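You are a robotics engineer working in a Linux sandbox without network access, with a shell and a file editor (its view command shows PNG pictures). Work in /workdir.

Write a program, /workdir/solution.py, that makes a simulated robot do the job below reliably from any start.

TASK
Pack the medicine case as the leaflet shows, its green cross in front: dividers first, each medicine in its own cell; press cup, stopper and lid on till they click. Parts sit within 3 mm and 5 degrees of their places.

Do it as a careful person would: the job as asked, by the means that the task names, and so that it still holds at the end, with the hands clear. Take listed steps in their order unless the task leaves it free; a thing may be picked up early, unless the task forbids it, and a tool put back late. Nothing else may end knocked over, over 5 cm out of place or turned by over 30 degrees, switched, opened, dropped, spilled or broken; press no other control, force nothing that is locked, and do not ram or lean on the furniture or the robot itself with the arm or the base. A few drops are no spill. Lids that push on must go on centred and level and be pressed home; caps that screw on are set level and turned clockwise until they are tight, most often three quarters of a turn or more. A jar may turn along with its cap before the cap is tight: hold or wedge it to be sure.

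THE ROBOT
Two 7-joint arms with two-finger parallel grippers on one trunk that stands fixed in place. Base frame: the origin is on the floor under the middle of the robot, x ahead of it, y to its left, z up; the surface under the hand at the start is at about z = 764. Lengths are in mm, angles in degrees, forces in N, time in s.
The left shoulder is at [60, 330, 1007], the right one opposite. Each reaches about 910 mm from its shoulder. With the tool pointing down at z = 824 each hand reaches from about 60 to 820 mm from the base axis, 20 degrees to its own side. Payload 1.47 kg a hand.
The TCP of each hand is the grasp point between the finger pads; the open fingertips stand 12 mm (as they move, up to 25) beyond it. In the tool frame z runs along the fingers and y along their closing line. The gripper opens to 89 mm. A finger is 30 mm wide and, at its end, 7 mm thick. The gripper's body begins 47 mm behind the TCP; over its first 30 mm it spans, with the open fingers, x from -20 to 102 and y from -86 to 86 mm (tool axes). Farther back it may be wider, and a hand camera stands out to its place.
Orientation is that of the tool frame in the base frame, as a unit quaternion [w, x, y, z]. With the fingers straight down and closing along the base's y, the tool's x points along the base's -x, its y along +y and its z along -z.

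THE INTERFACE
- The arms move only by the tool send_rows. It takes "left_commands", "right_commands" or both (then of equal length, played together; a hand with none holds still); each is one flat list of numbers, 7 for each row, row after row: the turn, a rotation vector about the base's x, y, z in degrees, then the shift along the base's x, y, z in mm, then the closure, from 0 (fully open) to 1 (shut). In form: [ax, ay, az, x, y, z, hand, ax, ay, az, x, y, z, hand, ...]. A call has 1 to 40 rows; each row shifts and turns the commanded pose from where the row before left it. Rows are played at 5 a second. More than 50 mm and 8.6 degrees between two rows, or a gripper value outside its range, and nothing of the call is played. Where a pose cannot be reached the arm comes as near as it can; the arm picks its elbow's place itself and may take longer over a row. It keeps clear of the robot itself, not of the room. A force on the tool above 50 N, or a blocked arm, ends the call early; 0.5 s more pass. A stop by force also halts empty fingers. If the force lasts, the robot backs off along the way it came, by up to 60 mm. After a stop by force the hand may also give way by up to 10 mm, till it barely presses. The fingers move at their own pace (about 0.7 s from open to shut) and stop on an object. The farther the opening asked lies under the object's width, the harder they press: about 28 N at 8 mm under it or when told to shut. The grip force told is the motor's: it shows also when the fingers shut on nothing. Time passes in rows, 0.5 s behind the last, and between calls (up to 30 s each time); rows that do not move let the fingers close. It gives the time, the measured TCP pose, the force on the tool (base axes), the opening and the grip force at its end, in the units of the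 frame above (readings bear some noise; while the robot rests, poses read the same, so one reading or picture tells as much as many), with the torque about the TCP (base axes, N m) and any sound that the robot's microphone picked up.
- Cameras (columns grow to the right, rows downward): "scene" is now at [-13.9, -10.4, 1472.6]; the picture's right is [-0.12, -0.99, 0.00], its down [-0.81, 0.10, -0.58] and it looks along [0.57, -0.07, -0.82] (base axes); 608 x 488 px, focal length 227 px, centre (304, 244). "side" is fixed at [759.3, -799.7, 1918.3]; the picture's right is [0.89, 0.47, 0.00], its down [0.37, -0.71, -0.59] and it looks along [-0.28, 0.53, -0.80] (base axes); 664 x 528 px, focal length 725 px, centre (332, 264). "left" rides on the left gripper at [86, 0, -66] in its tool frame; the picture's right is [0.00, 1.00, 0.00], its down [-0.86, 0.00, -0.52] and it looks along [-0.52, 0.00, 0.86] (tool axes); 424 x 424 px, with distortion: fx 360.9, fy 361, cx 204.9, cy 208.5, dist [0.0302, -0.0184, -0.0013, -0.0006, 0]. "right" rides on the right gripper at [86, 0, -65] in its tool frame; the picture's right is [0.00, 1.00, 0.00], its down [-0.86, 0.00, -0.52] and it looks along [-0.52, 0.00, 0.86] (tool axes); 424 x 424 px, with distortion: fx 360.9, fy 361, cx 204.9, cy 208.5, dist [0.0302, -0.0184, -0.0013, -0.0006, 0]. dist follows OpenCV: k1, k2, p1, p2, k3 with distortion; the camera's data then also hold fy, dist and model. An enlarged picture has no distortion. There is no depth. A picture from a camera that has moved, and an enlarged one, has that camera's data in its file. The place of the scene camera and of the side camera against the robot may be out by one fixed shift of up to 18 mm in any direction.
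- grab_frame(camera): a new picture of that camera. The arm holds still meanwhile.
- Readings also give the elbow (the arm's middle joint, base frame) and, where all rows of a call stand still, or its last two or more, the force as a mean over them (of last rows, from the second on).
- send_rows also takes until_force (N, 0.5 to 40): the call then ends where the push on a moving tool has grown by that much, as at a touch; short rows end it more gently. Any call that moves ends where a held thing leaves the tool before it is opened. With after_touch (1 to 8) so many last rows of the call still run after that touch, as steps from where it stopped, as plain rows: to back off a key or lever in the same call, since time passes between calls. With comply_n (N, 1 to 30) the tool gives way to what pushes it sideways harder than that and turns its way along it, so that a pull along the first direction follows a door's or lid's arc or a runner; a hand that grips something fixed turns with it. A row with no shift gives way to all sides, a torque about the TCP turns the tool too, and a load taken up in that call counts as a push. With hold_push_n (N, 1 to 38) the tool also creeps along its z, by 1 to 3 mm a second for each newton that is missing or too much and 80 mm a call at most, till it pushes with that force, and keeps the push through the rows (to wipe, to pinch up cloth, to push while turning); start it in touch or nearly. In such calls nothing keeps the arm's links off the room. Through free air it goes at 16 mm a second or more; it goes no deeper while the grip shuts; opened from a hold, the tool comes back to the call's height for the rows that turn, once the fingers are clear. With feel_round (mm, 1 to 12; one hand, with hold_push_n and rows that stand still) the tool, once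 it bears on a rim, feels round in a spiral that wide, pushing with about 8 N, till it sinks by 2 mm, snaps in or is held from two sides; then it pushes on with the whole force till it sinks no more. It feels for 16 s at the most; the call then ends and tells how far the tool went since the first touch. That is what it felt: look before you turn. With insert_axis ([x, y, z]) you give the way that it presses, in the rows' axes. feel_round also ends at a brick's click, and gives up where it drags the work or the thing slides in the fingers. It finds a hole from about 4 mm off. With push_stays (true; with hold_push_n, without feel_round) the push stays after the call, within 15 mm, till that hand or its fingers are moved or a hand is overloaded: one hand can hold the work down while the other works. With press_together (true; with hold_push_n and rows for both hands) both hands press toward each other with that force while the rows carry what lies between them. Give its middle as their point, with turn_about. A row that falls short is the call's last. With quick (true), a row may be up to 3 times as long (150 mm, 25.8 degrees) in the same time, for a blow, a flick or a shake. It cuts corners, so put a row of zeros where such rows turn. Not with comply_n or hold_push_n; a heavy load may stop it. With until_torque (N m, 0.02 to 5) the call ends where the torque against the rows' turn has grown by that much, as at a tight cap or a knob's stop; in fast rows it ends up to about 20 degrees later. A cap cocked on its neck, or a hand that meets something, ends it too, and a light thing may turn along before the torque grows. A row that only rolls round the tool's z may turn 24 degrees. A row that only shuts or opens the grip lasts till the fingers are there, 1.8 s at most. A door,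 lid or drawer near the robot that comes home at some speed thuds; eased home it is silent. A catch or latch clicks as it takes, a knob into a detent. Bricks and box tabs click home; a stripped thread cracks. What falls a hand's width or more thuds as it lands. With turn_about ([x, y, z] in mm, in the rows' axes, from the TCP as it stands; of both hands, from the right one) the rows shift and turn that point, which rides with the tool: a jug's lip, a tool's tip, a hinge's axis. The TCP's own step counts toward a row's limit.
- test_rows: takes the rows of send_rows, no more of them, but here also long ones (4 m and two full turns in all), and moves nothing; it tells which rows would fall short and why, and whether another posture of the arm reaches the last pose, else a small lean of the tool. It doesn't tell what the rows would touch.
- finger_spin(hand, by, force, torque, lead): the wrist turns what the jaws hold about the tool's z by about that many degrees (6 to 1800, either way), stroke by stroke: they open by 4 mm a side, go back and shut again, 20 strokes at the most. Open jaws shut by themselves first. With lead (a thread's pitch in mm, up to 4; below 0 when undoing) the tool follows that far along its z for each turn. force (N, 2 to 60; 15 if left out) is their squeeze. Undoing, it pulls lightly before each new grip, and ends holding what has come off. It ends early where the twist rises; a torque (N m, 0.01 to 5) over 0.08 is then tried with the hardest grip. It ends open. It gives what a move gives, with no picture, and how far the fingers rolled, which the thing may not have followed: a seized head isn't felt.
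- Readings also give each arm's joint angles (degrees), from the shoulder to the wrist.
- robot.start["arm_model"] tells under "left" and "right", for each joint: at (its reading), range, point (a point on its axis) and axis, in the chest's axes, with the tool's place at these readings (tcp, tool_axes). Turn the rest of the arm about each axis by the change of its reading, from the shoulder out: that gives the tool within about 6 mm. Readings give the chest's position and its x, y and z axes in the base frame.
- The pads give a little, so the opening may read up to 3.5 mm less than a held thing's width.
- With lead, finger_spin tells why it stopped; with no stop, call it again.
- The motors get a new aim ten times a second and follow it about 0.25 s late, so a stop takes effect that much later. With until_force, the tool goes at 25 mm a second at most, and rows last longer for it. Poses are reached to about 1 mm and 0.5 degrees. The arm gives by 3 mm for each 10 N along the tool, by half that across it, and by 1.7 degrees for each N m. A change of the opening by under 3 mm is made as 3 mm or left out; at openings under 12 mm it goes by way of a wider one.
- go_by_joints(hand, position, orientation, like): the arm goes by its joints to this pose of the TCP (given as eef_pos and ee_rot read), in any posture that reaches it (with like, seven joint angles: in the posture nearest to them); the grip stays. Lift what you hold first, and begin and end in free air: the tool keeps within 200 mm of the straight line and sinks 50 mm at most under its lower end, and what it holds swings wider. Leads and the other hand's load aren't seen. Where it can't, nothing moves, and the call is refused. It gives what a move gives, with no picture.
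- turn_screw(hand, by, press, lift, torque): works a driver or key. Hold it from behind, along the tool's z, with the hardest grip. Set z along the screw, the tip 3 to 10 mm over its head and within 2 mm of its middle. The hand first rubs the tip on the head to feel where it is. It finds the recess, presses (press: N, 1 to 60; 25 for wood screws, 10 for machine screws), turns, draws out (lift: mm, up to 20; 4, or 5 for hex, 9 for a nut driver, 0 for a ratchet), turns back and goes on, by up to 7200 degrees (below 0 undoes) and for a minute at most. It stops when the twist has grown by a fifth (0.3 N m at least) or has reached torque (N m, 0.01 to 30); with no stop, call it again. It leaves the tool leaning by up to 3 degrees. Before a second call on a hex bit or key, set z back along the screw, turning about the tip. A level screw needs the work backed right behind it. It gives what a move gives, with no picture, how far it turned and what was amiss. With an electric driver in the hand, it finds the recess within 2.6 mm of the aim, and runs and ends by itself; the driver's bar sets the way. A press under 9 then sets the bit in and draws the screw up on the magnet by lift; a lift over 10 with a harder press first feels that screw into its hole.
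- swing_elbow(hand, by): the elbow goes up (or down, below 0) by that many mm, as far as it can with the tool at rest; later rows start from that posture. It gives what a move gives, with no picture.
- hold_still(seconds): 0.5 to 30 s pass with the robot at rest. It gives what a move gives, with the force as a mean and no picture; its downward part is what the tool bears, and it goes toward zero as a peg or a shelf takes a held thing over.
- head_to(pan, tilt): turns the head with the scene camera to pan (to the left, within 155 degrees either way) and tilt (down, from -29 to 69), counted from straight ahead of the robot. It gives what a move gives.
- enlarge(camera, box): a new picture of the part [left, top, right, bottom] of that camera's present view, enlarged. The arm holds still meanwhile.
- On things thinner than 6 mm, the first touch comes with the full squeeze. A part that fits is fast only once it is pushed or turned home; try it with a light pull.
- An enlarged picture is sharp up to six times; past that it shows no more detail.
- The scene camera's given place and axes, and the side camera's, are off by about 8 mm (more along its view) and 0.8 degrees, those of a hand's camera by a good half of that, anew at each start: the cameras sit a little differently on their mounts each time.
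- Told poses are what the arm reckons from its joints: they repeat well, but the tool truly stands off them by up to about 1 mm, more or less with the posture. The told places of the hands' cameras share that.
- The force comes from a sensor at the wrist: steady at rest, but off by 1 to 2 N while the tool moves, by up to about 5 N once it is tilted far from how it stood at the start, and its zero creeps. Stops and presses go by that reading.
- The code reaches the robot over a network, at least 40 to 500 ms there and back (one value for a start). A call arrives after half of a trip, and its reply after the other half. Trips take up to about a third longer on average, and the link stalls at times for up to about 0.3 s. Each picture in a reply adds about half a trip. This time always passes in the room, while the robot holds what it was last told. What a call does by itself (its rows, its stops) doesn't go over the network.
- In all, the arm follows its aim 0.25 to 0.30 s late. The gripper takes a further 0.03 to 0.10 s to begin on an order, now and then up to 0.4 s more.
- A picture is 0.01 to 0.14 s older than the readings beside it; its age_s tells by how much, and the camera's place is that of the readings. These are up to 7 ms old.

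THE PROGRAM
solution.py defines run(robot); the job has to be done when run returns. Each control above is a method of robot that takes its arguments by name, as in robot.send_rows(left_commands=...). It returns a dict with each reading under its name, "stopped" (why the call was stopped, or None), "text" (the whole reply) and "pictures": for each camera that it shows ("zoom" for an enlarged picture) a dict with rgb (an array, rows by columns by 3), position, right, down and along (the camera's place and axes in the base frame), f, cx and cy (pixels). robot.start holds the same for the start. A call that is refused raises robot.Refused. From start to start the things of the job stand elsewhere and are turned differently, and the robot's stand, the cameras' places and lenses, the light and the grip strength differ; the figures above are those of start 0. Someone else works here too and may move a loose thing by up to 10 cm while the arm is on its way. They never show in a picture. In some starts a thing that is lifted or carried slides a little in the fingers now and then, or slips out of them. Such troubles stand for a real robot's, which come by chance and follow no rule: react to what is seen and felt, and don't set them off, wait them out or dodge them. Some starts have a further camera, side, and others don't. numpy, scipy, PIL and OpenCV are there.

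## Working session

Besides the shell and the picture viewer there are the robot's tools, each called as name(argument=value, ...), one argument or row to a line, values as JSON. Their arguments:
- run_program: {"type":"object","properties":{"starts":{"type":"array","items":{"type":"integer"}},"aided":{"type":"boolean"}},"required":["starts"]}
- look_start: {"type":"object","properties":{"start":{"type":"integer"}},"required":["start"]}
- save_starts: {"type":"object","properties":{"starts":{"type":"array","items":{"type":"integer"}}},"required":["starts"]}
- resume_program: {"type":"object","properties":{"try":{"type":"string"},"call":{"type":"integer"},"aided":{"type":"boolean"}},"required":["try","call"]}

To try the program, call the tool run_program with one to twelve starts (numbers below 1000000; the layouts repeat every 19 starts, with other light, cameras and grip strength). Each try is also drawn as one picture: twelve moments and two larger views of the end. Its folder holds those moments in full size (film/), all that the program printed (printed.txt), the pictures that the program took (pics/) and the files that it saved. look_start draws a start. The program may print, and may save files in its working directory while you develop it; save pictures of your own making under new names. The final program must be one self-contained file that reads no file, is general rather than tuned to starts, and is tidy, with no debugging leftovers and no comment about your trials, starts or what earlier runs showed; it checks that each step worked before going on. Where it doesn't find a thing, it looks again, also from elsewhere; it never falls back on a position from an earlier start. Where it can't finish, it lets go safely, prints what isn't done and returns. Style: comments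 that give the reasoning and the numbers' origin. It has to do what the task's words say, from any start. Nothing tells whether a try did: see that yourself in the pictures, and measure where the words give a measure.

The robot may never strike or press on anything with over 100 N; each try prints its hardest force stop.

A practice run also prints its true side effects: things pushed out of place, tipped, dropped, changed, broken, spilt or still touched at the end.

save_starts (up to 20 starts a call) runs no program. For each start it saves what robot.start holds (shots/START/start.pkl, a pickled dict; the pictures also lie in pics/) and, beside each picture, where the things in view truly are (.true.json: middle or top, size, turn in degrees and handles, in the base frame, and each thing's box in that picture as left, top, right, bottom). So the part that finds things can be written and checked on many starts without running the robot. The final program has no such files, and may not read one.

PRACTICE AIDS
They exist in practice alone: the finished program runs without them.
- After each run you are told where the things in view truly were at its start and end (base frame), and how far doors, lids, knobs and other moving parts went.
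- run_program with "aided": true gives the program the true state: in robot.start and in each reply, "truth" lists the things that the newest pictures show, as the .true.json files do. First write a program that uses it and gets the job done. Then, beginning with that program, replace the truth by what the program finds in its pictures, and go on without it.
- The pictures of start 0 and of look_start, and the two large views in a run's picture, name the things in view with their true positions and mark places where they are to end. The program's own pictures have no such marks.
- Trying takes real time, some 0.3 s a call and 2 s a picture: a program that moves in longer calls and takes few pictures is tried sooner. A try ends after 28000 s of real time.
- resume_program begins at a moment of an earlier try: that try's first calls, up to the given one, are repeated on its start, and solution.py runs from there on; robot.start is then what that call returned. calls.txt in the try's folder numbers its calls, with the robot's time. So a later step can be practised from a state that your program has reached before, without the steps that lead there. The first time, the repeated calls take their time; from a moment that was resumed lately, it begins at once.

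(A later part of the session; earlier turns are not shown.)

```bash
cd /workdir && cat src/d_arm.py src/e_parts.py
```

```text
# ------------------------------------------------------------------------------------- arms

FULL_OPENING = 88.9
ROW_SHIFT, ROW_TURN, MOST_ROWS = 45.0, 8.0, 40      # a little under the interface's limits
CAMERA_AT = np.array([86.0, 0.0, -66.0])            # in the tool frame, as the interface tells
CAMERA_ALONG = np.array([-0.518, 0.0, 0.855])
WRIST_BEHIND, WRIST_ASIDE = 247.0, 76.0             # from the TCP to joint 6, from arm_model
LONGEST_REACH = 636.0                               # shoulder to joint 6; 649 is fully stretched
JOINT_MARGIN = np.array([20, 10, 20, 8, 40, 10, 20])    # the arm picks its own elbow: leave room


def fingertip(opening):
    """How far the fingertips stand beyond the TCP; they swing on links 55 mm long."""
    return math.sqrt(55 ** 2 - (opening / 2 - 9) ** 2) - 30


@functools.lru_cache(maxsize=None)
def gripper(opening):
    """The gripper in the tool frame: its fingers, the whole of it, and points all over it.

    The sizes are the interface's, filled in from the cameras' pictures of the hands.
    """
    y, tip = opening / 2, fingertip(opening)
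    pads, links = [], []
    for s in (-1, 1):
        pads += [box(31, (s * y, s * (y + 6.5)), (tip - 39, tip)),
                 box(16, (s * (y + 6.5), s * (y + 12.5)), (tip - 40, tip - 7.5))]
        knee_y, knee_z = 52 + 0.4 * opening, -39 - 0.34 * opening
        outline = [(13.5, y + 4.5, tip - 40), (13.5, y + 17.5, tip - 40), (6, y + 12.5, tip - 22),
                   (7, knee_y, knee_z + 6), (7, knee_y, knee_z - 8), (15, 20, -75), (15, 50, -85)]
        links += [Solid([(t * a, s * b, c) for a, b, c in outline for t in (-1, 1)])]
    camera = [(68, -52), (88, -47), (103, -66), (103, -92), (30, -90), (30, -150)]
    body = [Solid([(s * x, t * 50, z) for x, z in ((20, -47), (33, -150))
                   for s in (-1, 1) for t in (-1, 1)]),
            Solid([(x, s * 15, z) for x, z in camera for s in (-1, 1)]),
            box((-57, -30), 50, (-118, -80)),
            lathe(None, (41, -260), (41, -150), sides=12)]
    points = ([s.surface(4.5) for s in pads] + [s.surface(8) for s in links]
              + [s.surface(13) for s in body])
    return Shape(*pads, *links), Shape(*pads, *links, *body), np.vstack(points)


def capsule(a, b, radius):
    corners = unit(np.array([d for d in itertools.product((-1, 0, 1), repeat=3) if any(d)], float))
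    return Solid(np.vstack([a + radius * corners, b + radius * corners]))


class Link:
    """The robot, with its latest readings and the number of clicks heard so far."""

    def __init__(self, robot):
        self.robot, self.readings, self.clicks = robot, dict(robot.start), 0

    def call(self, control, **arguments):
        try:
            reply = getattr(self.robot, control)(**arguments)
        except self.robot.Refused as refusal:
            raise Trouble(f"{control} was refused: {refusal}") from None
        self.readings.update(reply)
        self.clicks += any(word in str(reply.get("heard")) for word in ("click", "snap"))
        return reply


class Arm:
    """One arm. Rows are steps from the commanded pose, so that pose is tracked in `aim`.

    `held` is None, or the part that the fingers have in the `hold`; `in_hand` is that part's pose
    in the tool frame.
    """

    def __init__(self, link, name):
        self.link, self.name, self.camera = link, name, Camera(name)
        self.side = 1 if name == "left" else -1
        start = link.robot.start
        self.model = {k: np.array(v) for k, v in start["arm_model"][name].items()}
        self.chest = pose(start["chest position"], np.array(start["chest axes"]).T)
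        self.shoulder = apply(self.chest, self.model["point"][0])
        self.aim, self.asked = self.pose, self.opening
        self.held = self.hold = self.in_hand = None

    def reading(self, what):
        return np.array(self.link.readings[f"{self.name}_{what}"], float)

    @property
    def pose(self):
        w, x, y, z = self.reading("ee_rot")
        told = pose(self.reading("eef_pos"), Rotation.from_quat([x, y, z, w]).as_matrix())
        return self.camera.offset @ told

    @property
    def opening(self):
        return float(self.reading("gripper_width"))

    @property
    def force(self):
        return self.reading("wrist_force")

    def grips(self, hold):
        """The pads give by up to 3.5 mm, and the motor pushes only against something."""
        return (max(hold.width - 4.3, 0.4) < self.opening < hold.width + 2
                and self.reading("gripper_force") > 2)

    def forward(self, joints):
        """The tool's pose at these joint angles, and each joint's axis and a point on it."""
        T, axes, points = self.chest, [], []
        turns = Rotation.from_rotvec(self.model["axis"] * (joints - self.model["at"])[:, None],
                                     degrees=True).as_matrix()
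        for R, axis, point in zip(turns, self.model["axis"], self.model["point"]):
            axes.append(T[:3, :3] @ axis)
            points.append(apply(T, point))
            T = T @ pose(point - R @ point, R)
        tool = T @ pose(self.model["tcp"], self.model["tool_axes"].T)
        return tool, np.array(axes), np.array(points)

    def bones(self, joints):
        """The shoulder, the elbow, the two wrist joints and the gripper's root."""
        tool, _, points = self.forward(joints)
        return np.vstack([points[[1, 3, 5]], apply(tool, [[0, 0, -WRIST_BEHIND], [0, 0, -150]])])

    def body(self, joints=None):
        """The whole arm as the other arm's obstacle: its links are some 100 mm thick."""
        joints = self.reading("joint angles") if joints is None else joints
        bones = self.bones(joints)
        hand = Solid(apply(self.forward(joints)[0], box((-85, 130), 230, (-150, 50)).points))
        links = [capsule(a, b, 85) for a, b in zip(bones, bones[1:])]
        return Shape(hand, *links), np.eye(4)

    def stretch(self, T):
        """The least distance from the shoulder to the wrist with which the tool can be at T."""
        d = T[:3, 3] - WRIST_BEHIND * T[:3, 2] - self.shoulder
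        along = d @ T[:3, 2]
        return math.hypot(along, math.sqrt(max(d @ d - along ** 2, 0)) - WRIST_ASIDE)

    def posture(self, T, margin=1.0):
        """Joint angles for T with the elbow straight up; None if they are near their limits."""
        if not 140 + 35 * margin < self.stretch(T) < LONGEST_REACH + 10 * (1 - margin):
            return None
        d = T[:3, 3] - WRIST_BEHIND * T[:3, 2] - self.shoulder
        joints = np.array([-self.side * heading(d), 15, 0, 100, 0, 65, 0.0])
        free = [0, 1, 3, 4, 5, 6]
        for count in range(30):
            tool, axes, points = self.forward(joints)
            if count == 0:      # begin with joint 7 on the right side of its circle
                z = tool[:3, 2]
                x = T[:3, 0] - T[:3, 2] * (T[:3, 0] @ z) / max(T[:3, 2] @ z, 0.3)
                joints[6] = math.degrees(math.atan2(np.cross(tool[:3, 0], x) @ axes[6],
                                                    tool[:3, 0] @ x))
                continue
            error = difference(T, tool) * [1, 1, 1, 4, 4, 4]    # a degree counts as 4 mm
            if np.abs(error).max() < 0.3:
                joints[6] = (joints[6] + 180) % 360 - 180
                low, high = self.model["range"].T
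                room = np.minimum(joints - low, high - joints)
                folded = joints[1] < -56 + 6 * margin       # the elbow would meet the trunk
                return joints if (room > margin * JOINT_MARGIN).all() and not folded else None
            J = np.c_[np.cross(axes, tool[:3, 3] - points) * math.pi / 180, 4 * axes][free].T
            step = np.linalg.solve(J.T @ J + 0.02 * np.eye(6), J.T @ error)
            joints[free] += step * min(1, 25 / np.abs(step).max())
            joints[3] = max(joints[3], 26)      # keep the elbow bent the usual way
        return None

    def strain(self, T, joints):
        """A cost for working in this posture: stretched, folded, wound up or with a straight wrist,
        or with the camera on the side from which the other hand has to watch."""
        return ((max(0, self.stretch(T) - 560) / 50) ** 2 + max(0, joints[3] - 145) / 8
                + (joints[6] / 150) ** 4 + max(0, 25 - abs(joints[5])) / 8
                + 0.6 * max(0, -self.side * T[1, 0]))

    def way(self, start, end, T):
        """The (pose, joints) for each row of an even move between two postures; it ends at T."""
        length = np.linalg.norm(T[:3, 3] - self.forward(start)[0][:3, 3])
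        pace = 22 if self.held else 35      # mm a row: a load is carried more gently
        count = math.ceil(max(length / pace, np.abs(end - start).max() / 7, 0.001))
        between = np.linspace(start, end, count + 1)[1:-1]
        return [(self.forward(joints)[0], joints) for joints in between] + [(T, end)]

    def rows_through(self, poses, step):
        """Rows that lead straight from the aim through the poses, `step` mm at a time at most."""
        closure = float(np.clip(1 - self.asked / FULL_OPENING, 0, 1))
        told, rows = inverse(self.camera.offset) @ np.array([self.aim, *poses]), []
        for A, B in zip(told, told[1:]):
            d = difference(B, A)
            length, angle = np.linalg.norm(d[:3]), np.linalg.norm(d[3:])
            count = max(1, math.ceil(max(length / step, angle / ROW_TURN)))
            # The robot takes shifts to 0.1 mm. Rounding the points, not the steps, loses nothing.
            shifts = np.diff(np.linspace(A[:3, 3], B[:3, 3], count + 1).round(1), axis=0)
            rows += [[*(d[3:] / count).tolist(), *shift, closure] for shift in shifts.tolist()]
        return rows

    def ended_early(self, reply):
        """Why the robot cut a move short, if it did. It then commands the pose that it got to."""
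        fell_short = [text for key, text in reply.items() if "out of reach" in key]
        why = reply["stopped"] or next(iter(fell_short), "")
        if why:
            self.aim = self.pose
        return str(why)

    def move(self, *poses, step=ROW_SHIFT, touch=None, **options):
        """Goes straight through the poses; with `touch` (N), True if that force ended the move."""
        rows = self.rows_through(poses, step)
        if touch:
            options["until_force"] = float(touch)
        for first in range(0, len(rows), MOST_ROWS):
            options[f"{self.name}_commands"] = sum(rows[first:first + MOST_ROWS], [])
            if why := self.ended_early(self.link.call("send_rows", **options)):
                if touch and "as much as was asked" in why:
                    return True
                raise Trouble(f"the {self.name} arm stopped: {why}")
        self.aim = poses[-1]
        return False

    def bumps(self, *poses):
        """Goes gently through the poses; True if something is in the way.

        The force reads up to 5 N wrong while the tool moves, so a stop counts only if a slower
        try meets it too.
        """
        return self.move(*poses, step=5, touch=4.5) and self.move(poses[-1], step=1.5, touch=7)

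    def open_to(self, width):
        self.asked = min(width, FULL_OPENING)
        self.move(self.aim)

    def go_by_joints(self, T, joints):
        """Goes to T in about this posture; False if the robot refuses that."""
        told = inverse(self.camera.offset) @ T
        x, y, z, w = Rotation.from_matrix(told[:3, :3]).as_quat()
        try:
            reply = self.link.call("go_by_joints", hand=self.name, position=told[:3, 3].tolist(),
                                   orientation=[w, x, y, z], like=joints.tolist())
        except Trouble:
            return False
        if why := self.ended_early(reply):
            raise Trouble(f"the {self.name} arm stopped: {why}")
        self.aim = T
        return True


# -------------------------------------------------------------------------------- the parts
# All sizes were measured in the hand cameras' pictures. The case's frame has its origin under the
# middle of its foot, x away from the green cross and y to the left, as the leaflet shows it.

FLOOR, RIM = 4.0, 40.0              # heights in the case
ROW, PITCH = 27.25, 50.75           # the cells' middles: x is +-ROW, and PITCH apart along y
BOARD_STEP = 8.0                    # the case stands on a board this thick, on the table
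RACK = 12.0                         # the dividers stand in racks this high

# The table and the board with the blocks that hold the case's corners, in the case's frame.
# BEDROCK is what of them is surely solid, even if they are judged some mm wrong.
BOARD = box((-110, 220), 840, (-BOARD_STEP, 0))
GROUND = Shape(box(3000, 3000, (-500, -BOARD_STEP)), BOARD, box(134, 228, (0, 12)))
BEDROCK = Shape(box(3000, 3000, (-500, -BOARD_STEP - 6)), box((-90, 200), 800, (-500, -6)))
CASE = Shape(box(112, 206, (0.7, 4.7), "white"), *frame(112, 206, 3, (4.7, RIM), "white"),
             spacing=4)
CROSS = box((-56.1, -56), 16, (12, 28)).surface(2)
LEAFLET = Shape(Solid([(x, y, z) for x, z in ((-96.5, 0), (55, 262), (96.5, 0))
                       for y in (-210, 210)], "white"), spacing=8)
HANDLE = Shape(bevelled(12, 79, (74, 84), 1.2, "teal"), box(12, (-39, -31), (58.4, 75), "teal"),
               box(12, (31, 39), (58.4, 75), "teal"))
LID = Shape(*HANDLE.solids, *frame(120, 213.6, 3.2, (0, 11.3), "teal"), box(112, 206, (8, 58.4)),
            spacing=4)
LONG_DIVIDER = Shape(
    plate((-96.5, 0), (96.5, 0), (99.5, 3), (99.5, 17), (-99.5, 17), (-99.5, 3)),
    *[plate((a, 17), (b, 17), (b, 34), (a, 34))
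      for a, b in ((-99.5, -52.75), (-48.75, -2), (2, 48.75), (52.75, 99.5))], spacing=3)
SHORT_DIVIDER = Shape(
    plate((-52.5, 17), (52.5, 17), (52.5, 34), (-52.5, 34)),
    *[plate((2 * s, 0), (49.5 * s, 0), (52.5 * s, 3), (52.5 * s, 17), (2 * s, 17))
      for s in (-1, 1)])


def rack(reach, length):
    """The wooden blocks on either side of a divider that waits to be packed."""
    return Shape(*[box((2.5 * s, reach * s), length, (0, RACK)) for s in (-1, 1)])


def bottle(colour, radius, shoulder, cap_radius, neck, height, cap_colour=None):
    body = lathe(colour, (radius - 2, 0), (radius, 2), *shoulder, (cap_radius, neck))
    cap = lathe(cap_colour or colour, (cap_radius, neck), (cap_radius, height - 1.5),
                (cap_radius - 1.5, height))
    return Shape(body, cap)


# A way to hold a part: the point between the pads and the tool's axes, in the part's frame; the
# width there; how far the fingertips reach past that point (below 0: they go on by feel, down to
# what the part lies on); how far under the width to close (9 mm gives the full 28 N, card and thin
# plastic get half); how far the tool may be swung about its closing line; and a cost.
Hold = collections.namedtuple("Hold", "point axes width bite squeeze swing cost")


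class Part:
    """A thing to pack. `pose` is where it was last measured, None while that isn't known.

    `kind` tells its symmetry and how it can rest; `marker` is the piece of it that has its colour,
    and `label` how far white counts as its own. `sign` tells points of its print that are reddish
    (1) or bluish (-1), and would be white if it were turned over. `goal` is its place in the
    case's frame, or in that of the part `base`, and `entry` how far above that place it first can
    touch anything.
    """

    def __init__(self, name, kind, colour, shape, holds, goal, entry=RIM - FLOOR, clicks=False,
                 base=None, marker=None, label=0.75, sign=None, rack=None):
        self.name, self.kind, self.colour, self.shape, self.holds = name, kind, colour, shape, holds
        self.goal, self.entry, self.clicks, self.base = goal, entry, clicks, base
        self.marker, self.label, self.sign, self.rack = marker or shape, label, sign, rack
        step = 15 if kind == "round" else 180
        self.symmetries = np.array([pose(R=turn(Z, yaw)) for yaw in range(0, 360, step)])
        self.pose = self.last_seen = None
        self.sure = 0.0             # how much speaks for its being this way up, not the other
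        self.hunches = []           # poses in which it may well be, if it has been dropped
        self.ruled_out = []         # points at which it has been looked for in vain
        self.vain_sights = []       # lines of sight along which it could not be made out
        self.tried = []             # tool poses in which it has been taken or set down
        self.borne = None           # the push that it has had from the fingertips, if any
        self.packed = self.clicked = False
        self.fell = False           # it has slipped out, so it may lie any way up, on anything
        self.missed = False         # it has been searched for in vain, ahead of its turn

    @property
    def thing(self):
        return self.shape, self.pose

    def grips(self):
        """Each hold with the tool's poses, in the part's frame, at which only the pads touch."""
        grips = []
        for hold in self.holds:
            for swing in range(-hold.swing, hold.swing + 1, 10):
                R = hold.axes @ turn(Y, swing)
                grip = pose(hold.point + R[:, 2] * (hold.bite - fingertip(hold.width)), R)
                fingers = apply(grip, gripper(round(hold.width + 1))[2])
                if clearance(fingers, [(self.shape, np.eye(4))], 1) > 0:
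                    grips.append((hold, grip))
        return grips

    def join(self, cap):
        """With the cap clicked on the two are one part, which is known and taken by the cap."""
        below = [Solid(s.points, s.colour) for s in self.shape.solids
                 if s.low[2] < cap.goal[2, 3] - 1]
        self.marker = Shape(*[Solid(apply(cap.goal, s.points), s.colour) for s in cap.shape.solids])
        self.shape, self.colour, self.label = Shape(*below, *self.marker.solids), cap.colour, 0
        self.holds = [hold._replace(point=apply(cap.goal, hold.point)) for hold in cap.holds[:1]]
        self.sign = None
        self.__dict__.pop("grips", None)
        self.packed, cap.packed, cap.pose = False, True, None


def cell(row, column):
    """The middle of a cell's floor; row 1 is at the back, -1 in front, column 0 on the left."""
    return pose([row * ROW, (1.5 - column) * PITCH, FLOOR])


def leaflet_steps():
    """The parts in the leaflet's order."""
    def round_part(name, shape, holds, goal, **more):
        """Each hold is given as (height, width, bite, squeeze); the earlier ones are preferred."""
        holds = [Hold(Z * z, pointing_down(0), width, bite, squeeze, 180, cost)
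                 for cost, (z, width, bite, squeeze) in enumerate(holds)]
        return Part(name, "round", shape.solids[0].colour, shape, holds, goal, **more)

    def carton(name, colour, goal):
        holds = [Hold(Z * z, pointing_down(yaw), width, 9, 4, 180, cost)
                 for cost, z in enumerate((55, 44, 14)) for width, yaw in ((31, 0), (42, 90))]
        # The white band on the wide faces runs from 23.5 to 45 mm: not quite in the middle.
        below_band = np.array([(x, y, 21.2) for x in range(-16, 17, 2) for y in (-15.8, 15.8)])
        return Part(name, "carton", colour, Shape(box(42, 31, (0, 64), colour)), holds, goal,
                    sign=(1, below_band))

    def divider(name, shape, offsets, end, goal, rack):
        """Held by its faces; if it lies flat, by its edges near one `end`, to be handed over."""
        holds = [Hold(np.array([0, y, 25.5]), pointing_down(90), 3, 8.5, 9, 40, 0) for y in offsets]
        holds += [Hold(np.array([0, y, 17]), np.array([s * Y, s * Z, X]).T, 34, -1.5, 5, 0, 4)
                  for y in (-end, end) for s in (-1, 1)]
        return Part(name, "divider", "teal", shape, holds, goal, label=0, rack=rack)

    tube = round_part("tablet tube",
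                      Shape(Pipe(lathe("orange", (16.7, 0), (18, 1.4), (18, 58)), 15.8, 1)),
                      [(49, 36, 9, 4.5), (38, 36, 9, 4.5), (12, 36, 9, 4.5)], cell(1, 2),
                      sign=(1, lathe(None, (18.4, 40), (18.4, 44)).points))   # above its label
    syrup = round_part("syrup", bottle("brown", 20, [(20, 48)], 11.6, 56.5, 74, "white"),
                       [(66, 23.2, 7, 9), (40, 40, 8, 9), (12, 40, 8, 9)], cell(1, 0))
    stopper = round_part("stopper", Shape(lathe("white", (13.5, 0), (15.5, 3), (15.5, 8)),
                                          lathe("white", (18, 8), (18, 18.5), (16.5, 20))),
                         [(14.5, 36, 5, 9), (17.5, 36, 5, 9), (9, 36, 6, 9)],
                         pose(Z * 50), entry=8, clicks=True, base=tube)
    # To turn it over from upside down, the pads' corners have to reach its rim from the plug's end.
    stopper.holds.append(Hold(Z * 1, pointing_down(0, -125), 36, 7.5, 9, 10, 3))
    return [
        divider("long divider", LONG_DIVIDER, [0], 88, pose([0, 0, FLOOR]), rack(14.5, 140)),
        # A short divider is held beside its middle, where it has to come down on the long one.
        *[divider(f"short divider {k + 1}", SHORT_DIVIDER, [-26.5, 26.5], 33,
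                  pose([0, (k - 1) * PITCH, FLOOR], turn(Z, 90)), rack(22.5, 80))
          for k in range(3)],
        carton("plasters", "red", cell(1, 3)),
        tube,
        round_part("gauze", Shape(lathe("white", (16, 0), (18, 2), (18, 60), (16, 62))),
                   [(52, 36, 9, 4.5), (40, 36, 9, 4.5), (12, 36, 9, 4.5)], cell(1, 1),
                   sign=(-1, lathe(None, (18.4, 40.3), (18.4, 41.7)).points)),  # its label's stripe
        syrup,
        stopper,
        round_part("cup", Shape(Pipe(lathe("pink", (15.1, 0), (14.65, 19.5)), 13.5, -1)),
                   [(14, 29.6, 5, 4.5), (17.5, 29.5, 5, 4.5), (2.5, 30.1, 5, 4.5)],
                   pose(Z * 57.2), entry=17, clicks=True, base=syrup, label=0),
        round_part("balm", bottle("green", 20, [(20, 36.5), (19.2, 41.2)], 15, 46, 60),
                   [(54, 30, 6, 9), (32, 40, 8, 9), (10, 40, 8, 9)], cell(-1, 3)),
        round_part("lotion", bottle("purple", 20, [(20, 50)], 11.4, 58, 76),
                   [(68, 22.8, 7, 9), (41, 40, 8, 9), (12, 40, 8, 9)], cell(-1, 2)),
        carton("saline", "yellow", cell(-1, 1)),
        round_part("eye drops", bottle("blue", 17.5, [(17.5, 40)], 8.9, 47.5, 66),
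                   [(58, 17.8, 7, 9), (34, 35, 8, 9), (12, 35, 8, 9)], cell(-1, 0)),
        Part("lid", "lid", "teal", LID, [Hold(Z * 79, pointing_down(90), 12, 9, 9, 30, 0),
                                         Hold(Z * 78, pointing_down(0), 79, 8, 9, 30, 2)],
             pose(Z * (RIM - 8)), entry=8, clicks=True, marker=HANDLE, label=0)]
```

```bash
cd /workdir && cat src/g_cell.py
```

```text
# ----------------------------------------------------------------- getting about and looking

TABLE = 764.0               # as the task tells; only the first look for the case counts on it
CLEAR = 15.0                # what free travel keeps from everything; the arm model is good to 6 mm
LINK_RADIUS = 58.0          # half the thickness of the arm's links, and a little more

# Other people's things stand round the work, so the hands keep out of these blocks (case's frame):
# baskets on the left, odds and ends behind, and tools, a tool box and a cloth on the right.
CLUTTER = Shape(box(3000, (540, 1500), (-500, 200)), box((330, 1500), (540, 1500), (-500, 450)),
                box((400, 1500), 3000, (-500, 300)), box((110, 1500), (-1500, -470), (-500, 35)),
                box((230, 1500), (-1500, -660), (-500, 300)), box(3000, (-1500, -680), (-500, 60)))
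WORK_AREA = box((-200, 340), (-600, 490), (-100, 200))  # the board, and as far as a part may roll

# Spots to look down on, so close that two views show each part; farther out if one is missing.
SURVEY = [(130, 270), (-30, 220), (130, 60), (-70, -10),
          (-60, -170), (170, -190), (60, -290), (170, -400), (-60, -330), (-40, -480)]
WIDER = [(0, 0), (280, -300), (70, -530), (-110, 350), (220, 350), (40, 420)]


def case_in(view, level, starts=()):
    """The case's pose in one view, and how well it fits: a pale oblong with dark wood round it."""
    grain, yaws = 3.0, range(-90, 90, 6)
    xs, ys = np.meshgrid(np.arange(250, 900, grain), np.arange(-450, 450, grain), indexing="ij")
    pixels = view.project(np.dstack([xs, ys, np.full(xs.shape, level + RIM)]))
    pale = sample(view.rgb.min(2), pixels) * view.contains(pixels)
    offsets, scores, starts = np.dstack(np.mgrid[-48:49, -48:49]) * grain, [], list(starts)
    for yaw in yaws:
        beyond = (np.abs(offsets @ turn(Z, yaw)[:2, :2]) - CASE.points.max(0)[:2]).max(2)
        inside, ring = beyond < 0, (beyond > 6) & (beyond < 30)
        scores.append(cv2.filter2D(pale, -1, np.float32(inside / inside.sum() - ring / ring.sum())))
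    scores = np.array(scores)
    for _ in range(3):      # the leaflet and the robot's shoulders are pale as well
        k, i, j = np.unravel_index(scores.argmax(), scores.shape)
        scores[:, np.hypot(xs - xs[i, j], ys - ys[i, j]) < 90] = 0
        starts += [pose([xs[i, j], ys[i, j], level], turn(Z, yaws[k] + more)) for more in (-4, 4)]
    rough = [fit(CASE, T, [view], free(14, 14, 1, 5))[0] for T in starts]
    return max((fit(CASE, T, [view], free(2, 3, 1, 1)) for T in rough), key=lambda item: item[1])


class Workcell:
    """What is known of the scene, and the means to move about in it and to look at it."""

    def __init__(self, robot):
        self.link = Link(robot)
        self.arms = [Arm(self.link, "left"), Arm(self.link, "right")]
        self.parts = leaflet_steps()
        self.case = None        # its pose, with x pointing away from the robot
        self.front = None       # half a turn if the green cross is on its far wall, else none
        self.furniture = []
        self.parked_bodies = {arm: arm.body(arm.posture(self.parked(arm))) for arm in self.arms}

    @property
    def table(self):
        return self.case[2, 3] - BOARD_STEP

    def other(self, arm):
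        return self.arms[arm is self.arms[0]]

    def arms_by_distance(self, point):
        return sorted(self.arms, key=lambda arm: np.linalg.norm(arm.shoulder - point))

    def things(self, *without):
        """All that is known to stand on the table."""
        without += tuple(arm.held for arm in self.arms)
        parts = [part for part in self.parts if part.pose is not None and part not in without]
        return [(CASE, self.case)] + self.furniture + [part.thing for part in parts]

    def obstacles(self, *without):
        return [(GROUND, self.case), (CLUTTER, self.case)] + self.things(*without)

    # ---- travel

    def room(self, arm, T, joints, obstacles, opening=None, enough=CLEAR):
        """How near the arm at T comes to the obstacles, up to `enough`.

        Its load counts too, unless an `opening` is given.
        """
        points = gripper(round(opening or arm.opening))[2]
        if arm.held and not opening:
            points = np.vstack([points, apply(arm.in_hand, arm.held.shape.surface)])
        bones = arm.bones(joints)[1:4]
        along = np.vstack([np.linspace(a, b, n) for a, b, n in zip(bones, bones[1:], (9, 3))])
        enough = clearance(along, obstacles, enough + LINK_RADIUS) - LINK_RADIUS
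        return clearance(apply(T, points), obstacles, enough)

    def fits(self, arm, T, obstacles, room):
        """Whether the arm reaches T at ease, and has that much room there."""
        joints = arm.posture(T)
        return joints is not None and self.room(arm, T, joints, obstacles, enough=room) >= room

    def is_clear(self, arm, way, ends, obstacles):
        """Whether there is room at each (pose, joints) of a way. Close to the way's `ends`, each
        a point with the room that the arm has there, it can't be much more than that."""
        def needed(T):
            return min(CLEAR, *(room - 1.5 + 0.06 * np.linalg.norm(T[:3, 3] - end)
                                for end, room in ends))

        return all(self.room(arm, T, joints, obstacles) >= needed(T) for T, joints in way)

    def follow(self, arm, keys, obstacles):
        """Goes through the key poses, evenly in the joints, if that way is clear; else False."""
        postures = [arm.posture(T, margin=0) for T in keys]
        if postures[0] is None:
            postures[0] = arm.reading("joint angles")
        if any(joints is None for joints in postures):
            return False
        ends = [(keys[k][:3, 3], self.room(arm, keys[k], postures[k], obstacles)) for k in (0, -1)]
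        legs = [arm.way(*leg) for leg in zip(postures, postures[1:], keys[1:])]
        if not self.is_clear(arm, sum(legs, []), ends, obstacles):
            return False
        for leg, end, T in zip(legs, postures[1:], keys[1:]):
            # Under rows the arm picks its own elbow, and on a long way winds itself up. So it goes
            # by its joints, in hops short enough to leave the robot no cause for a detour.
            start = arm.reading("joint angles")
            way, change = arm.way(start, end, T), end - start
            if np.abs(change).max() > 20 and self.is_clear(arm, way, ends, obstacles):
                for hop in np.array_split(range(len(way)), int(np.abs(change[:6]).max() / 40) + 1):
                    if not arm.go_by_joints(*way[hop[-1]]):
                        arm.move(*[way[k][0] for k in hop])
            else:
                arm.move(*[T for T, _ in leg])
        return True

    def routes(self, arm, goal):
        """Ways to the goal, as key poses: straight, ever higher, then by the arm's own side."""
        def raised(T, height):
            T = shifted(T, Z * max(height - T[2, 3], 0))
            inward = unit((arm.shoulder - T[:3, 3]) * [1, 1, 0])
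            return shifted(T, inward * 1.3 * max(arm.stretch(T) - LONGEST_REACH, 0))

        yield [arm.aim, goal]
        heights = self.case[2, 3] + np.array([105, 130, 155, 180, 205, 240, 310])
        for height in heights[0 if arm.held else 2:]:
            if height > min(arm.aim[2, 3], goal[2, 3]):
                yield [arm.aim, raised(arm.aim, height), raised(goal, height), goal]
        for height in heights[-3:]:
            hub = pose([380, arm.side * 280, height], pointing_down(0))
            yield [arm.aim, raised(arm.aim, height), hub, raised(goal, height), goal]

    def travel(self, arm, goal, alone=True):
        """Takes the arm to the goal through free air; to be `alone`, it has the other parked."""
        if alone:
            self.park(self.other(arm))
        obstacles = self.obstacles() + [self.other(arm).body()]
        if not any(self.follow(arm, keys, obstacles) for keys in self.routes(arm, goal)):
            raise Trouble(f"there is no clear way for the {arm.name} arm")

    def park(self, arm):
        """Parks the arm; if the other one blocks it, that one goes first."""
        other, goal = self.other(arm), self.parked(arm)
        if np.allclose(arm.aim, goal, atol=0.1):
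            return
        with contextlib.suppress(Trouble):
            return self.travel(arm, goal, alone=False)
        with contextlib.suppress(Trouble):
            self.travel(other, self.parked(other), alone=False)
            return self.travel(arm, goal, alone=False)
        # The models of the arms are generous; the robot itself knows best how near they may come.
        if not any(self.follow(arm, keys, self.obstacles()) for keys in self.routes(arm, goal)):
            arm.move(shifted(arm.aim, Z * 40), step=5, touch=6)
            raise Trouble(f"the {arm.name} arm could not be parked")

    @staticmethod
    def parked(arm):
        """High at the arm's own side, out of the head camera's view and the other arm's way."""
        return pose([330, arm.side * 470, 1090], pointing_down(arm.side * 20))

    # ---- pictures

    def picture(self, arm, zoom=1.0):
        """The middle of the hand camera's view; an enlarged picture comes without distortion."""
        edge = round(212 * (1 - 1 / max(zoom, 1)))
        reply = self.link.call("enlarge", camera=arm.name, box=[edge, edge, 424 - edge, 424 - edge])
        grippers = [(gripper(round(a.opening))[a is not arm], a.pose) for a in self.arms]
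        return View(reply["pictures"]["zoom"], arm.camera, grippers)

    def face(self, arm, points, distance, slant, cost=lambda sight: 0, screens=(), beside=()):
        """Turns the arm's camera on the points from about `slant` degrees off the vertical.

        Of the poses in reach it takes the one that needs little motion, has few of the points
        behind the `screens`, and has a low `cost` for its line of sight. The other arm is parked
        for it, unless `beside` tells the room that it takes up.
        """
        middle, options = (points.min(0) + points.max(0)) / 2, []
        obstacles = self.obstacles() + list(beside or [self.parked_bodies[self.other(arm)]])
        for yaw, lean in itertools.product(range(0, 360, 15), range(-24, 70, 11)):
            R = pointing_down(yaw, lean)
            sight = R @ CAMERA_ALONG
            T = pose(middle - sight * distance - R @ CAMERA_AT, R)
            if arm.stretch(T) < LONGEST_REACH:
                step = difference(T, arm.aim)
                screened = hidden(middle - sight * distance, points, screens, 0).mean()
                options.append((((angle_between(sight, -Z) - slant) / 18) ** 2 + cost(sight)
                                + np.linalg.norm(step[:3]) / 500 + np.linalg.norm(step[3:]) / 200
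                                + 4 * screened, T))
        tries = 0
        for _, T in sorted(options, key=lambda item: item[0]):
            if self.fits(arm, T, obstacles, 30):
                try:
                    return self.travel(arm, T, alone=not beside)
                except Trouble:
                    tries += 1
                    if tries == 4:
                        break
        raise Trouble(f"the {arm.name} camera has no place to look from")

    def look_down_on(self, spot):
        """A wide view of a spot on the table, by the nearer hand."""
        point = np.r_[spot[:2], self.case[2, 3]]
        arm = self.arms_by_distance(point)[0]
        self.open_wide(arm)
        self.face(arm, point[None], 400, 10)
        return self.picture(arm)

    # ---- learning the scene

    def get_ready(self):
        """Parks the arms, finds the case and the leaflet, and calibrates the hand cameras."""
        for arm in self.arms:
            arm.open_to(FULL_OPENING)
            arm.move(pose(self.parked(arm)[:3, 3], arm.aim[:3, :3]))
            arm.go_by_joints(self.parked(arm), arm.posture(self.parked(arm)))
        head = self.find_case()
        self.find_leaflet(head)
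        views, poses = zip(*[look for arm in self.arms for look in self.look_at_case(arm)])
        seen_by_head, self.case = self.case, calibrate(CASE, views, poses)
        for arm in self.arms:
            arm.aim = arm.camera.offset @ arm.aim
        head.camera.offset = self.case @ inverse(seen_by_head)
        self.find_leaflet(head)
        self.find_cross(views)

    def find_cross(self, views):
        """The leaflet shows the case with its green cross in front: finds which wall that is."""
        def greenness(front):
            points = apply(self.case @ front, CROSS)
            return max(sample(v.mask("green"), v.project(points)[None]).mean() for v in views)

        self.front = max((pose(R=turn(Z, yaw)) for yaw in (0, 180)), key=greenness)

    def find_case(self):
        """Finds the case roughly, with the head camera, and returns that view."""
        narrow, wide = [130, 120, 480, 400], [100, 90, 510, 420]    # the table, in the head's view
        for pan, window in ((0, narrow), (20, wide), (-20, wide)):
            self.link.call("head_to", pan=pan, tilt=50)
            reply = self.link.call("enlarge", camera="scene", box=window)
            view = View(reply["pictures"]["zoom"], Camera("scene"))
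            T, edges = case_in(view, TABLE + BOARD_STEP)
            if edges > 0.45:
                self.case = pose(T[:3, 3], turn(Z, heading(T[:3, 0])))
                view.camera.white, view.masks = self.white_in([view], [T]), {}
                return view
        raise Trouble("the case was not found")

    @staticmethod
    def white_in(views, poses):
        """The colour of the empty case's floor."""
        floor = Shape(box(60, 150, (4, 5)))
        return np.median(np.vstack([view.rgb[view.silhouette([(floor, T)]) > 0]
                                    for view, T in zip(views, poses)]), axis=0)

    def find_leaflet(self, view):
        """The leaflet is the one tall thing near the parts; it stands behind the board."""
        starts = [pose(self.case[:3, 3] + [x, y, -BOARD_STEP])
                  for x in (330, 370, 410) for y in range(-90, 100, 45)]
        fits = [fit(LEAFLET, T, [view], free(24, 0, 0, 7)) for T in starts]
        T = max(fits, key=lambda item: item[1])[0]
        self.furniture = [(LEAFLET, fit(LEAFLET, T, [view], free(4, 2, 0.5, 2))[0])]

    def look_at_case(self, arm):
        """Views of the empty case from all round, each with the case's pose as it shows there."""
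        middle = apply(self.case, Z * 15)
        ahead, views, poses = heading(middle - arm.shoulder), [], []
        for yaw, lean in ((140, 0), (75, 10), (0, 50), (0, 20), (-75, 15), (-140, 5)):
            for more in (0, 10, -10, 20, -20):
                R = pointing_down(ahead + arm.side * yaw, lean + more)
                T = pose(middle - R @ (CAMERA_ALONG * 300 + CAMERA_AT), R)
                if self.fits(arm, T, self.obstacles(), 50):
                    self.travel(arm, T)
                    view = self.picture(arm, 1.2 if views else 1)
                    T, edges = case_in(view, TABLE + BOARD_STEP, poses + [self.case])
                    self.note("calib", None, T[:3, 3], round(edges * 100))
                    if edges > 0.66:
                        views.append(view)
                        poses.append(T)
                        middle = apply(T, Z * 15)
                    break
        if len(views) < 3:
            raise Trouble(f"the {arm.name} camera could not be calibrated")
        arm.camera.white = self.white_in(views, poses)
        self.park(arm)
        return zip(views, poses)

    def follow_case(self, views, more=()):
        """The case has some 3 mm of play, which is also how thick its walls are: try all round."""
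        others = self.things()[1:] + list(more)
        fits = [fit(CASE, shifted(self.case, by), views, free(2.5, 0.7, 0, 0.6), others)
                for by in (0 * X, 3 * X, -3 * X, 3 * Y, -3 * Y)]
        T, edges = max(fits, key=lambda item: item[1])
        if edges > 0.6:
            for part in self.parts:     # what is in it has come along
                if part.packed and part.pose is not None:
                    part.pose = T @ inverse(self.case) @ part.pose
            self.case = T
            for view in views:      # so that all is measured against the case, whichever arm looks
                seen, edges = fit(CASE, T, [view], free(1.5, 1, 0, 0.3), others, search=False)
                if edges > 0.6:
                    view.error = T @ inverse(seen) @ view.error

    # ---- finding the parts

    def closer_fit(self, part, T, views):
        """The best Sighting of the part about the pose T, however it may stand, lie or lean."""
        others = self.things(part)
        starts = guesses(part, apply(T, part.marker.middle), views, others, self.case, True)
        return best_fit(part, [T] + [T for _, T in starts], views, others)

    def possible(self, part, sighting):
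        """Whether enough of the part would show, in a place where it can be."""
        middle = apply(sighting.pose, part.marker.middle)
        return (sighting.seen > 0.5 and not impossible(part, sighting, self.things(part), self.case)
                and all(np.linalg.norm(middle - spot) > 15 for spot in part.ruled_out))

    def sighting(self, part, views, reach):
        """The likeliest Sighting of the part within `reach` of where it was last seen, if any."""
        def worth(s):       # what only one view shows is less sure
            return merit(s) + 0.15 * min(s.seen, 2)

        others = self.things(part)
        known = [t for t in self.things() if t[0] is not CASE or part.colour == "white"]
        spots, found = list(part.ruled_out), []
        for view in views:
            for near in blobs(part, view, known, self.case[2, 3] + 0.8 * part.marker.middle[2]):
                if (all(np.linalg.norm((near - spot)[:2]) > 20 for spot in spots)
                        and (reach is None or np.linalg.norm(near - part.last_seen) < reach)
                        and WORK_AREA.distance(apply(inverse(self.case), near)) < 0):
                    spots.append(near)
                    found += guesses(part, near, views, others, self.case, False)[:1]
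        starts = [T for score, T in sorted(found, key=lambda item: -item[0]) if score > 0.33]
        sightings = [best_fit(part, [T], views, others) for T in starts[:4] + part.hunches]
        best = max((s for s in sightings if self.possible(part, s)), key=worth, default=None)
        if best and 0.6 < merit(best) < 1.0:
            closer = self.closer_fit(part, best.pose, views)
            if worth(closer) > worth(best) and self.possible(part, closer):
                return closer
        return best

    def adopt(self, part, sighting):
        """Takes the sighting for the part's pose, until it has been measured from close by."""
        self.note("stock", part, sighting)
        part.pose, part.last_seen = sighting.pose, apply(sighting.pose, part.shape.middle)
        part.hunches = []
        # Only a fall stands a part on its head.
        part.sure = 9 if tilt(part.pose) < 30 and not part.fell else 0

    def take_stock(self, views):
        """Looks for the loose parts in these views: the missing ones, and any that has been moved.

        Known things are blanked out, so the order runs from the plainest to those that a piece of
        another part could pass for.
        """
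        loose = [p for p in self.parts if not p.packed and all(p is not a.held for a in self.arms)]
        for part in sorted(loose, key=lambda p: (p.colour == "white", -p.shape.radius)):
            others, least, reach = self.things(part), 0.78, None
            if part.pose is not None:
                old = judge(part, part.pose, views, others)
                if merit(old) < 0.6 and old.seen > 0.5:
                    old = best_fit(part, [part.pose], views, others)
                if old.seen > 0.9 and old.colour < 0.15 and old.edges < 0.35:
                    part.pose = None
                else:
                    least, reach = max(1.0, merit(old) + 0.1), 130      # things get moved by 100 mm
            if part.pose is None or old.seen > 0.3:
                best = self.sighting(part, views, reach)
                if best and merit(best) > least:
                    self.adopt(part, best)
                    self.add_rack(part, views)

    def survey(self):
        """Looks over the whole board. The hands also see the leaflet better than the head does."""
        views = [self.look_down_on(apply(self.case, [*spot, 0])) for spot in SURVEY]
        T = self.furniture[0][1]
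        T = pose([*T[:2, 3], self.table], turn(Z, heading(T[:3, 0])))
        self.furniture = [(LEAFLET, fit(LEAFLET, T, views, free(10, 0, 0, 4))[0])]
        self.take_stock(views)

    def add_rack(self, part, views):
        """A divider can't stand by itself: where one does from the first, there is a rack."""
        if part.rack and not part.tried and tilt(part.pose) < 12:
            T = pose([*part.pose[:2, 3], self.case[2, 3]], turn(Z, heading(part.pose[:3, 0])))
            part.pose = fit(part.shape, T, views, free(4, 0, 0, 2), [(part.rack, T)])[0]
            self.furniture = [thing for thing in self.furniture if thing[0] is not part.rack]
            self.furniture.append((part.rack, part.pose))

    def search(self, part):
        """Looks for a missing part, from where it was last seen outward.

        Only when nothing clearly is the part, is a faint likeness worth a closer look.
        """
        def promise(sighting):      # what falls comes down near where it was let go
            return merit(sighting) - np.linalg.norm(sighting.pose[:3, 3] - last) / 900

        last = self.case[:3, 3] if part.last_seen is None else part.last_seen
        spots = [last] + [apply(self.case, [*spot, 0]) for spot in SURVEY + WIDER]
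        views, found = [], []
        for spot in sorted(spots, key=lambda spot: np.linalg.norm((spot - last)[:2])):
            with contextlib.suppress(Trouble):
                views.append(self.look_down_on(spot))
                self.take_stock(views[-4:])
                if part.pose is not None:
                    return
                found += filter(None, [self.sighting(part, views[-4:], None)])
        if part.colour == "white" and part.fell:    # on the white case it makes no blob
            views = self.look_into_case()
            for T in [self.case @ cell(row, column) for row in (-1, 1) for column in range(4)]:
                seen = self.closer_fit(part, T, views)
                found += [seen] * self.possible(part, seen)
        if not found:
            part.ruled_out = []
            raise Trouble(f"the {part.name} was not found")
        self.adopt(part, max(found, key=promise))

    def look_round(self, points, distance, count, screens, cost=lambda sight: 0, zoom=1.0):
        """Views of the points from `count` different sides, by the nearer hand."""
        arm, views = self.arms_by_distance(points.mean(0))[0], []

        def costs(sight):
            overlap = sum(max(0, 50 - angle_between(sight, view.pose[:3, 2])) for view in views)
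            return cost(sight) + overlap / 10

        self.open_wide(arm)
        for _ in range(count):
            self.face(arm, points, distance, 33, costs, screens)
            views.append(self.picture(arm, zoom))
        return views

    def look_into_case(self):
        """Views from three sides, each just wide enough for the filled case."""
        return self.look_round(apply(self.case, CASE.points + Z * 30), 340, 3, (), zoom=1.25)

    def measure(self, part):
        """Measures a part from close by; False if it isn't where it was thought to be.

        Two sides are enough, unless it is in doubt which way up the part is.
        """
        def cost(sight):    # not edge on, and not from where it could not be made out before
            overlap = sum(max(0, 30 - angle_between(sight, vain)) for vain in part.vain_sights)
            return ((part.kind == "divider") * 6 * max(0, 0.35 - abs(sight @ part.pose[:3, 0]))
                    + overlap / 20)

        near = apply(part.pose, part.marker.middle)
        points, distance = apply(part.pose, part.shape.surface[::7]), 200 + 1.1 * part.shape.radius
        sides = 2 if part.sure > 0.2 else 4
        views = self.look_round(points, distance, sides, self.things(part), cost)
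        if in_case(self.case, near):
            self.follow_case(views)
        best, others = self.closer_fit(part, part.pose, views), self.things(part)
        there = (convincing(best) and not impossible(part, best, others, self.case)
                 and sum(merit(judge(part, best.pose, [v], others)) > 0.45 for v in views) >= 2)
        self.note("measure", part, best, there)
        if there:
            part.pose = right_way_up(part, best.pose, views, others)
            part.last_seen = apply(part.pose, part.shape.middle)
            part.ruled_out, part.vain_sights = [], []
            self.note("way up", part, tilt(part.pose), round(part.sure, 2))
        else:
            part.pose, part.hunches = None, []
            if merit(best) < 0.8 or part.vain_sights:      # a near miss gets one more chance
                part.ruled_out.append(near)
            part.vain_sights += [view.pose[:3, 2] for view in views]
        self.take_stock(views)
        return there

    def open_wide(self, arm):
        """Opens the empty fingers out of the camera's view, higher up if there is no room here."""
        for rise in (0, 30, 60) * (arm.asked < FULL_OPENING - 1):
            T = shifted(arm.aim, Z * rise)
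            joints = arm.posture(T, margin=0)
            if joints is not None and self.room(arm, T, joints, self.obstacles(), FULL_OPENING) > 8:
                if rise:
                    arm.move(T)
                return arm.open_to(FULL_OPENING)

    def locate(self, part):
        """Measures the part, and searches for it whenever it is not where it was thought to be."""
        for _ in range(6):
            if part.pose is None:
                self.search(part)
            if self.measure(part):
                return
        raise Trouble(f"the {part.name} could not be measured")

    def find_strays(self):
        """A part that isn't known can't be kept clear of: looks once for each that is missing."""
        for part in self.parts:
            if part.pose is None and not part.packed and not part.missed:
                try:
                    self.locate(part)
                except Trouble:
                    part.missed = True

    def note(self, *what):
        pass
```

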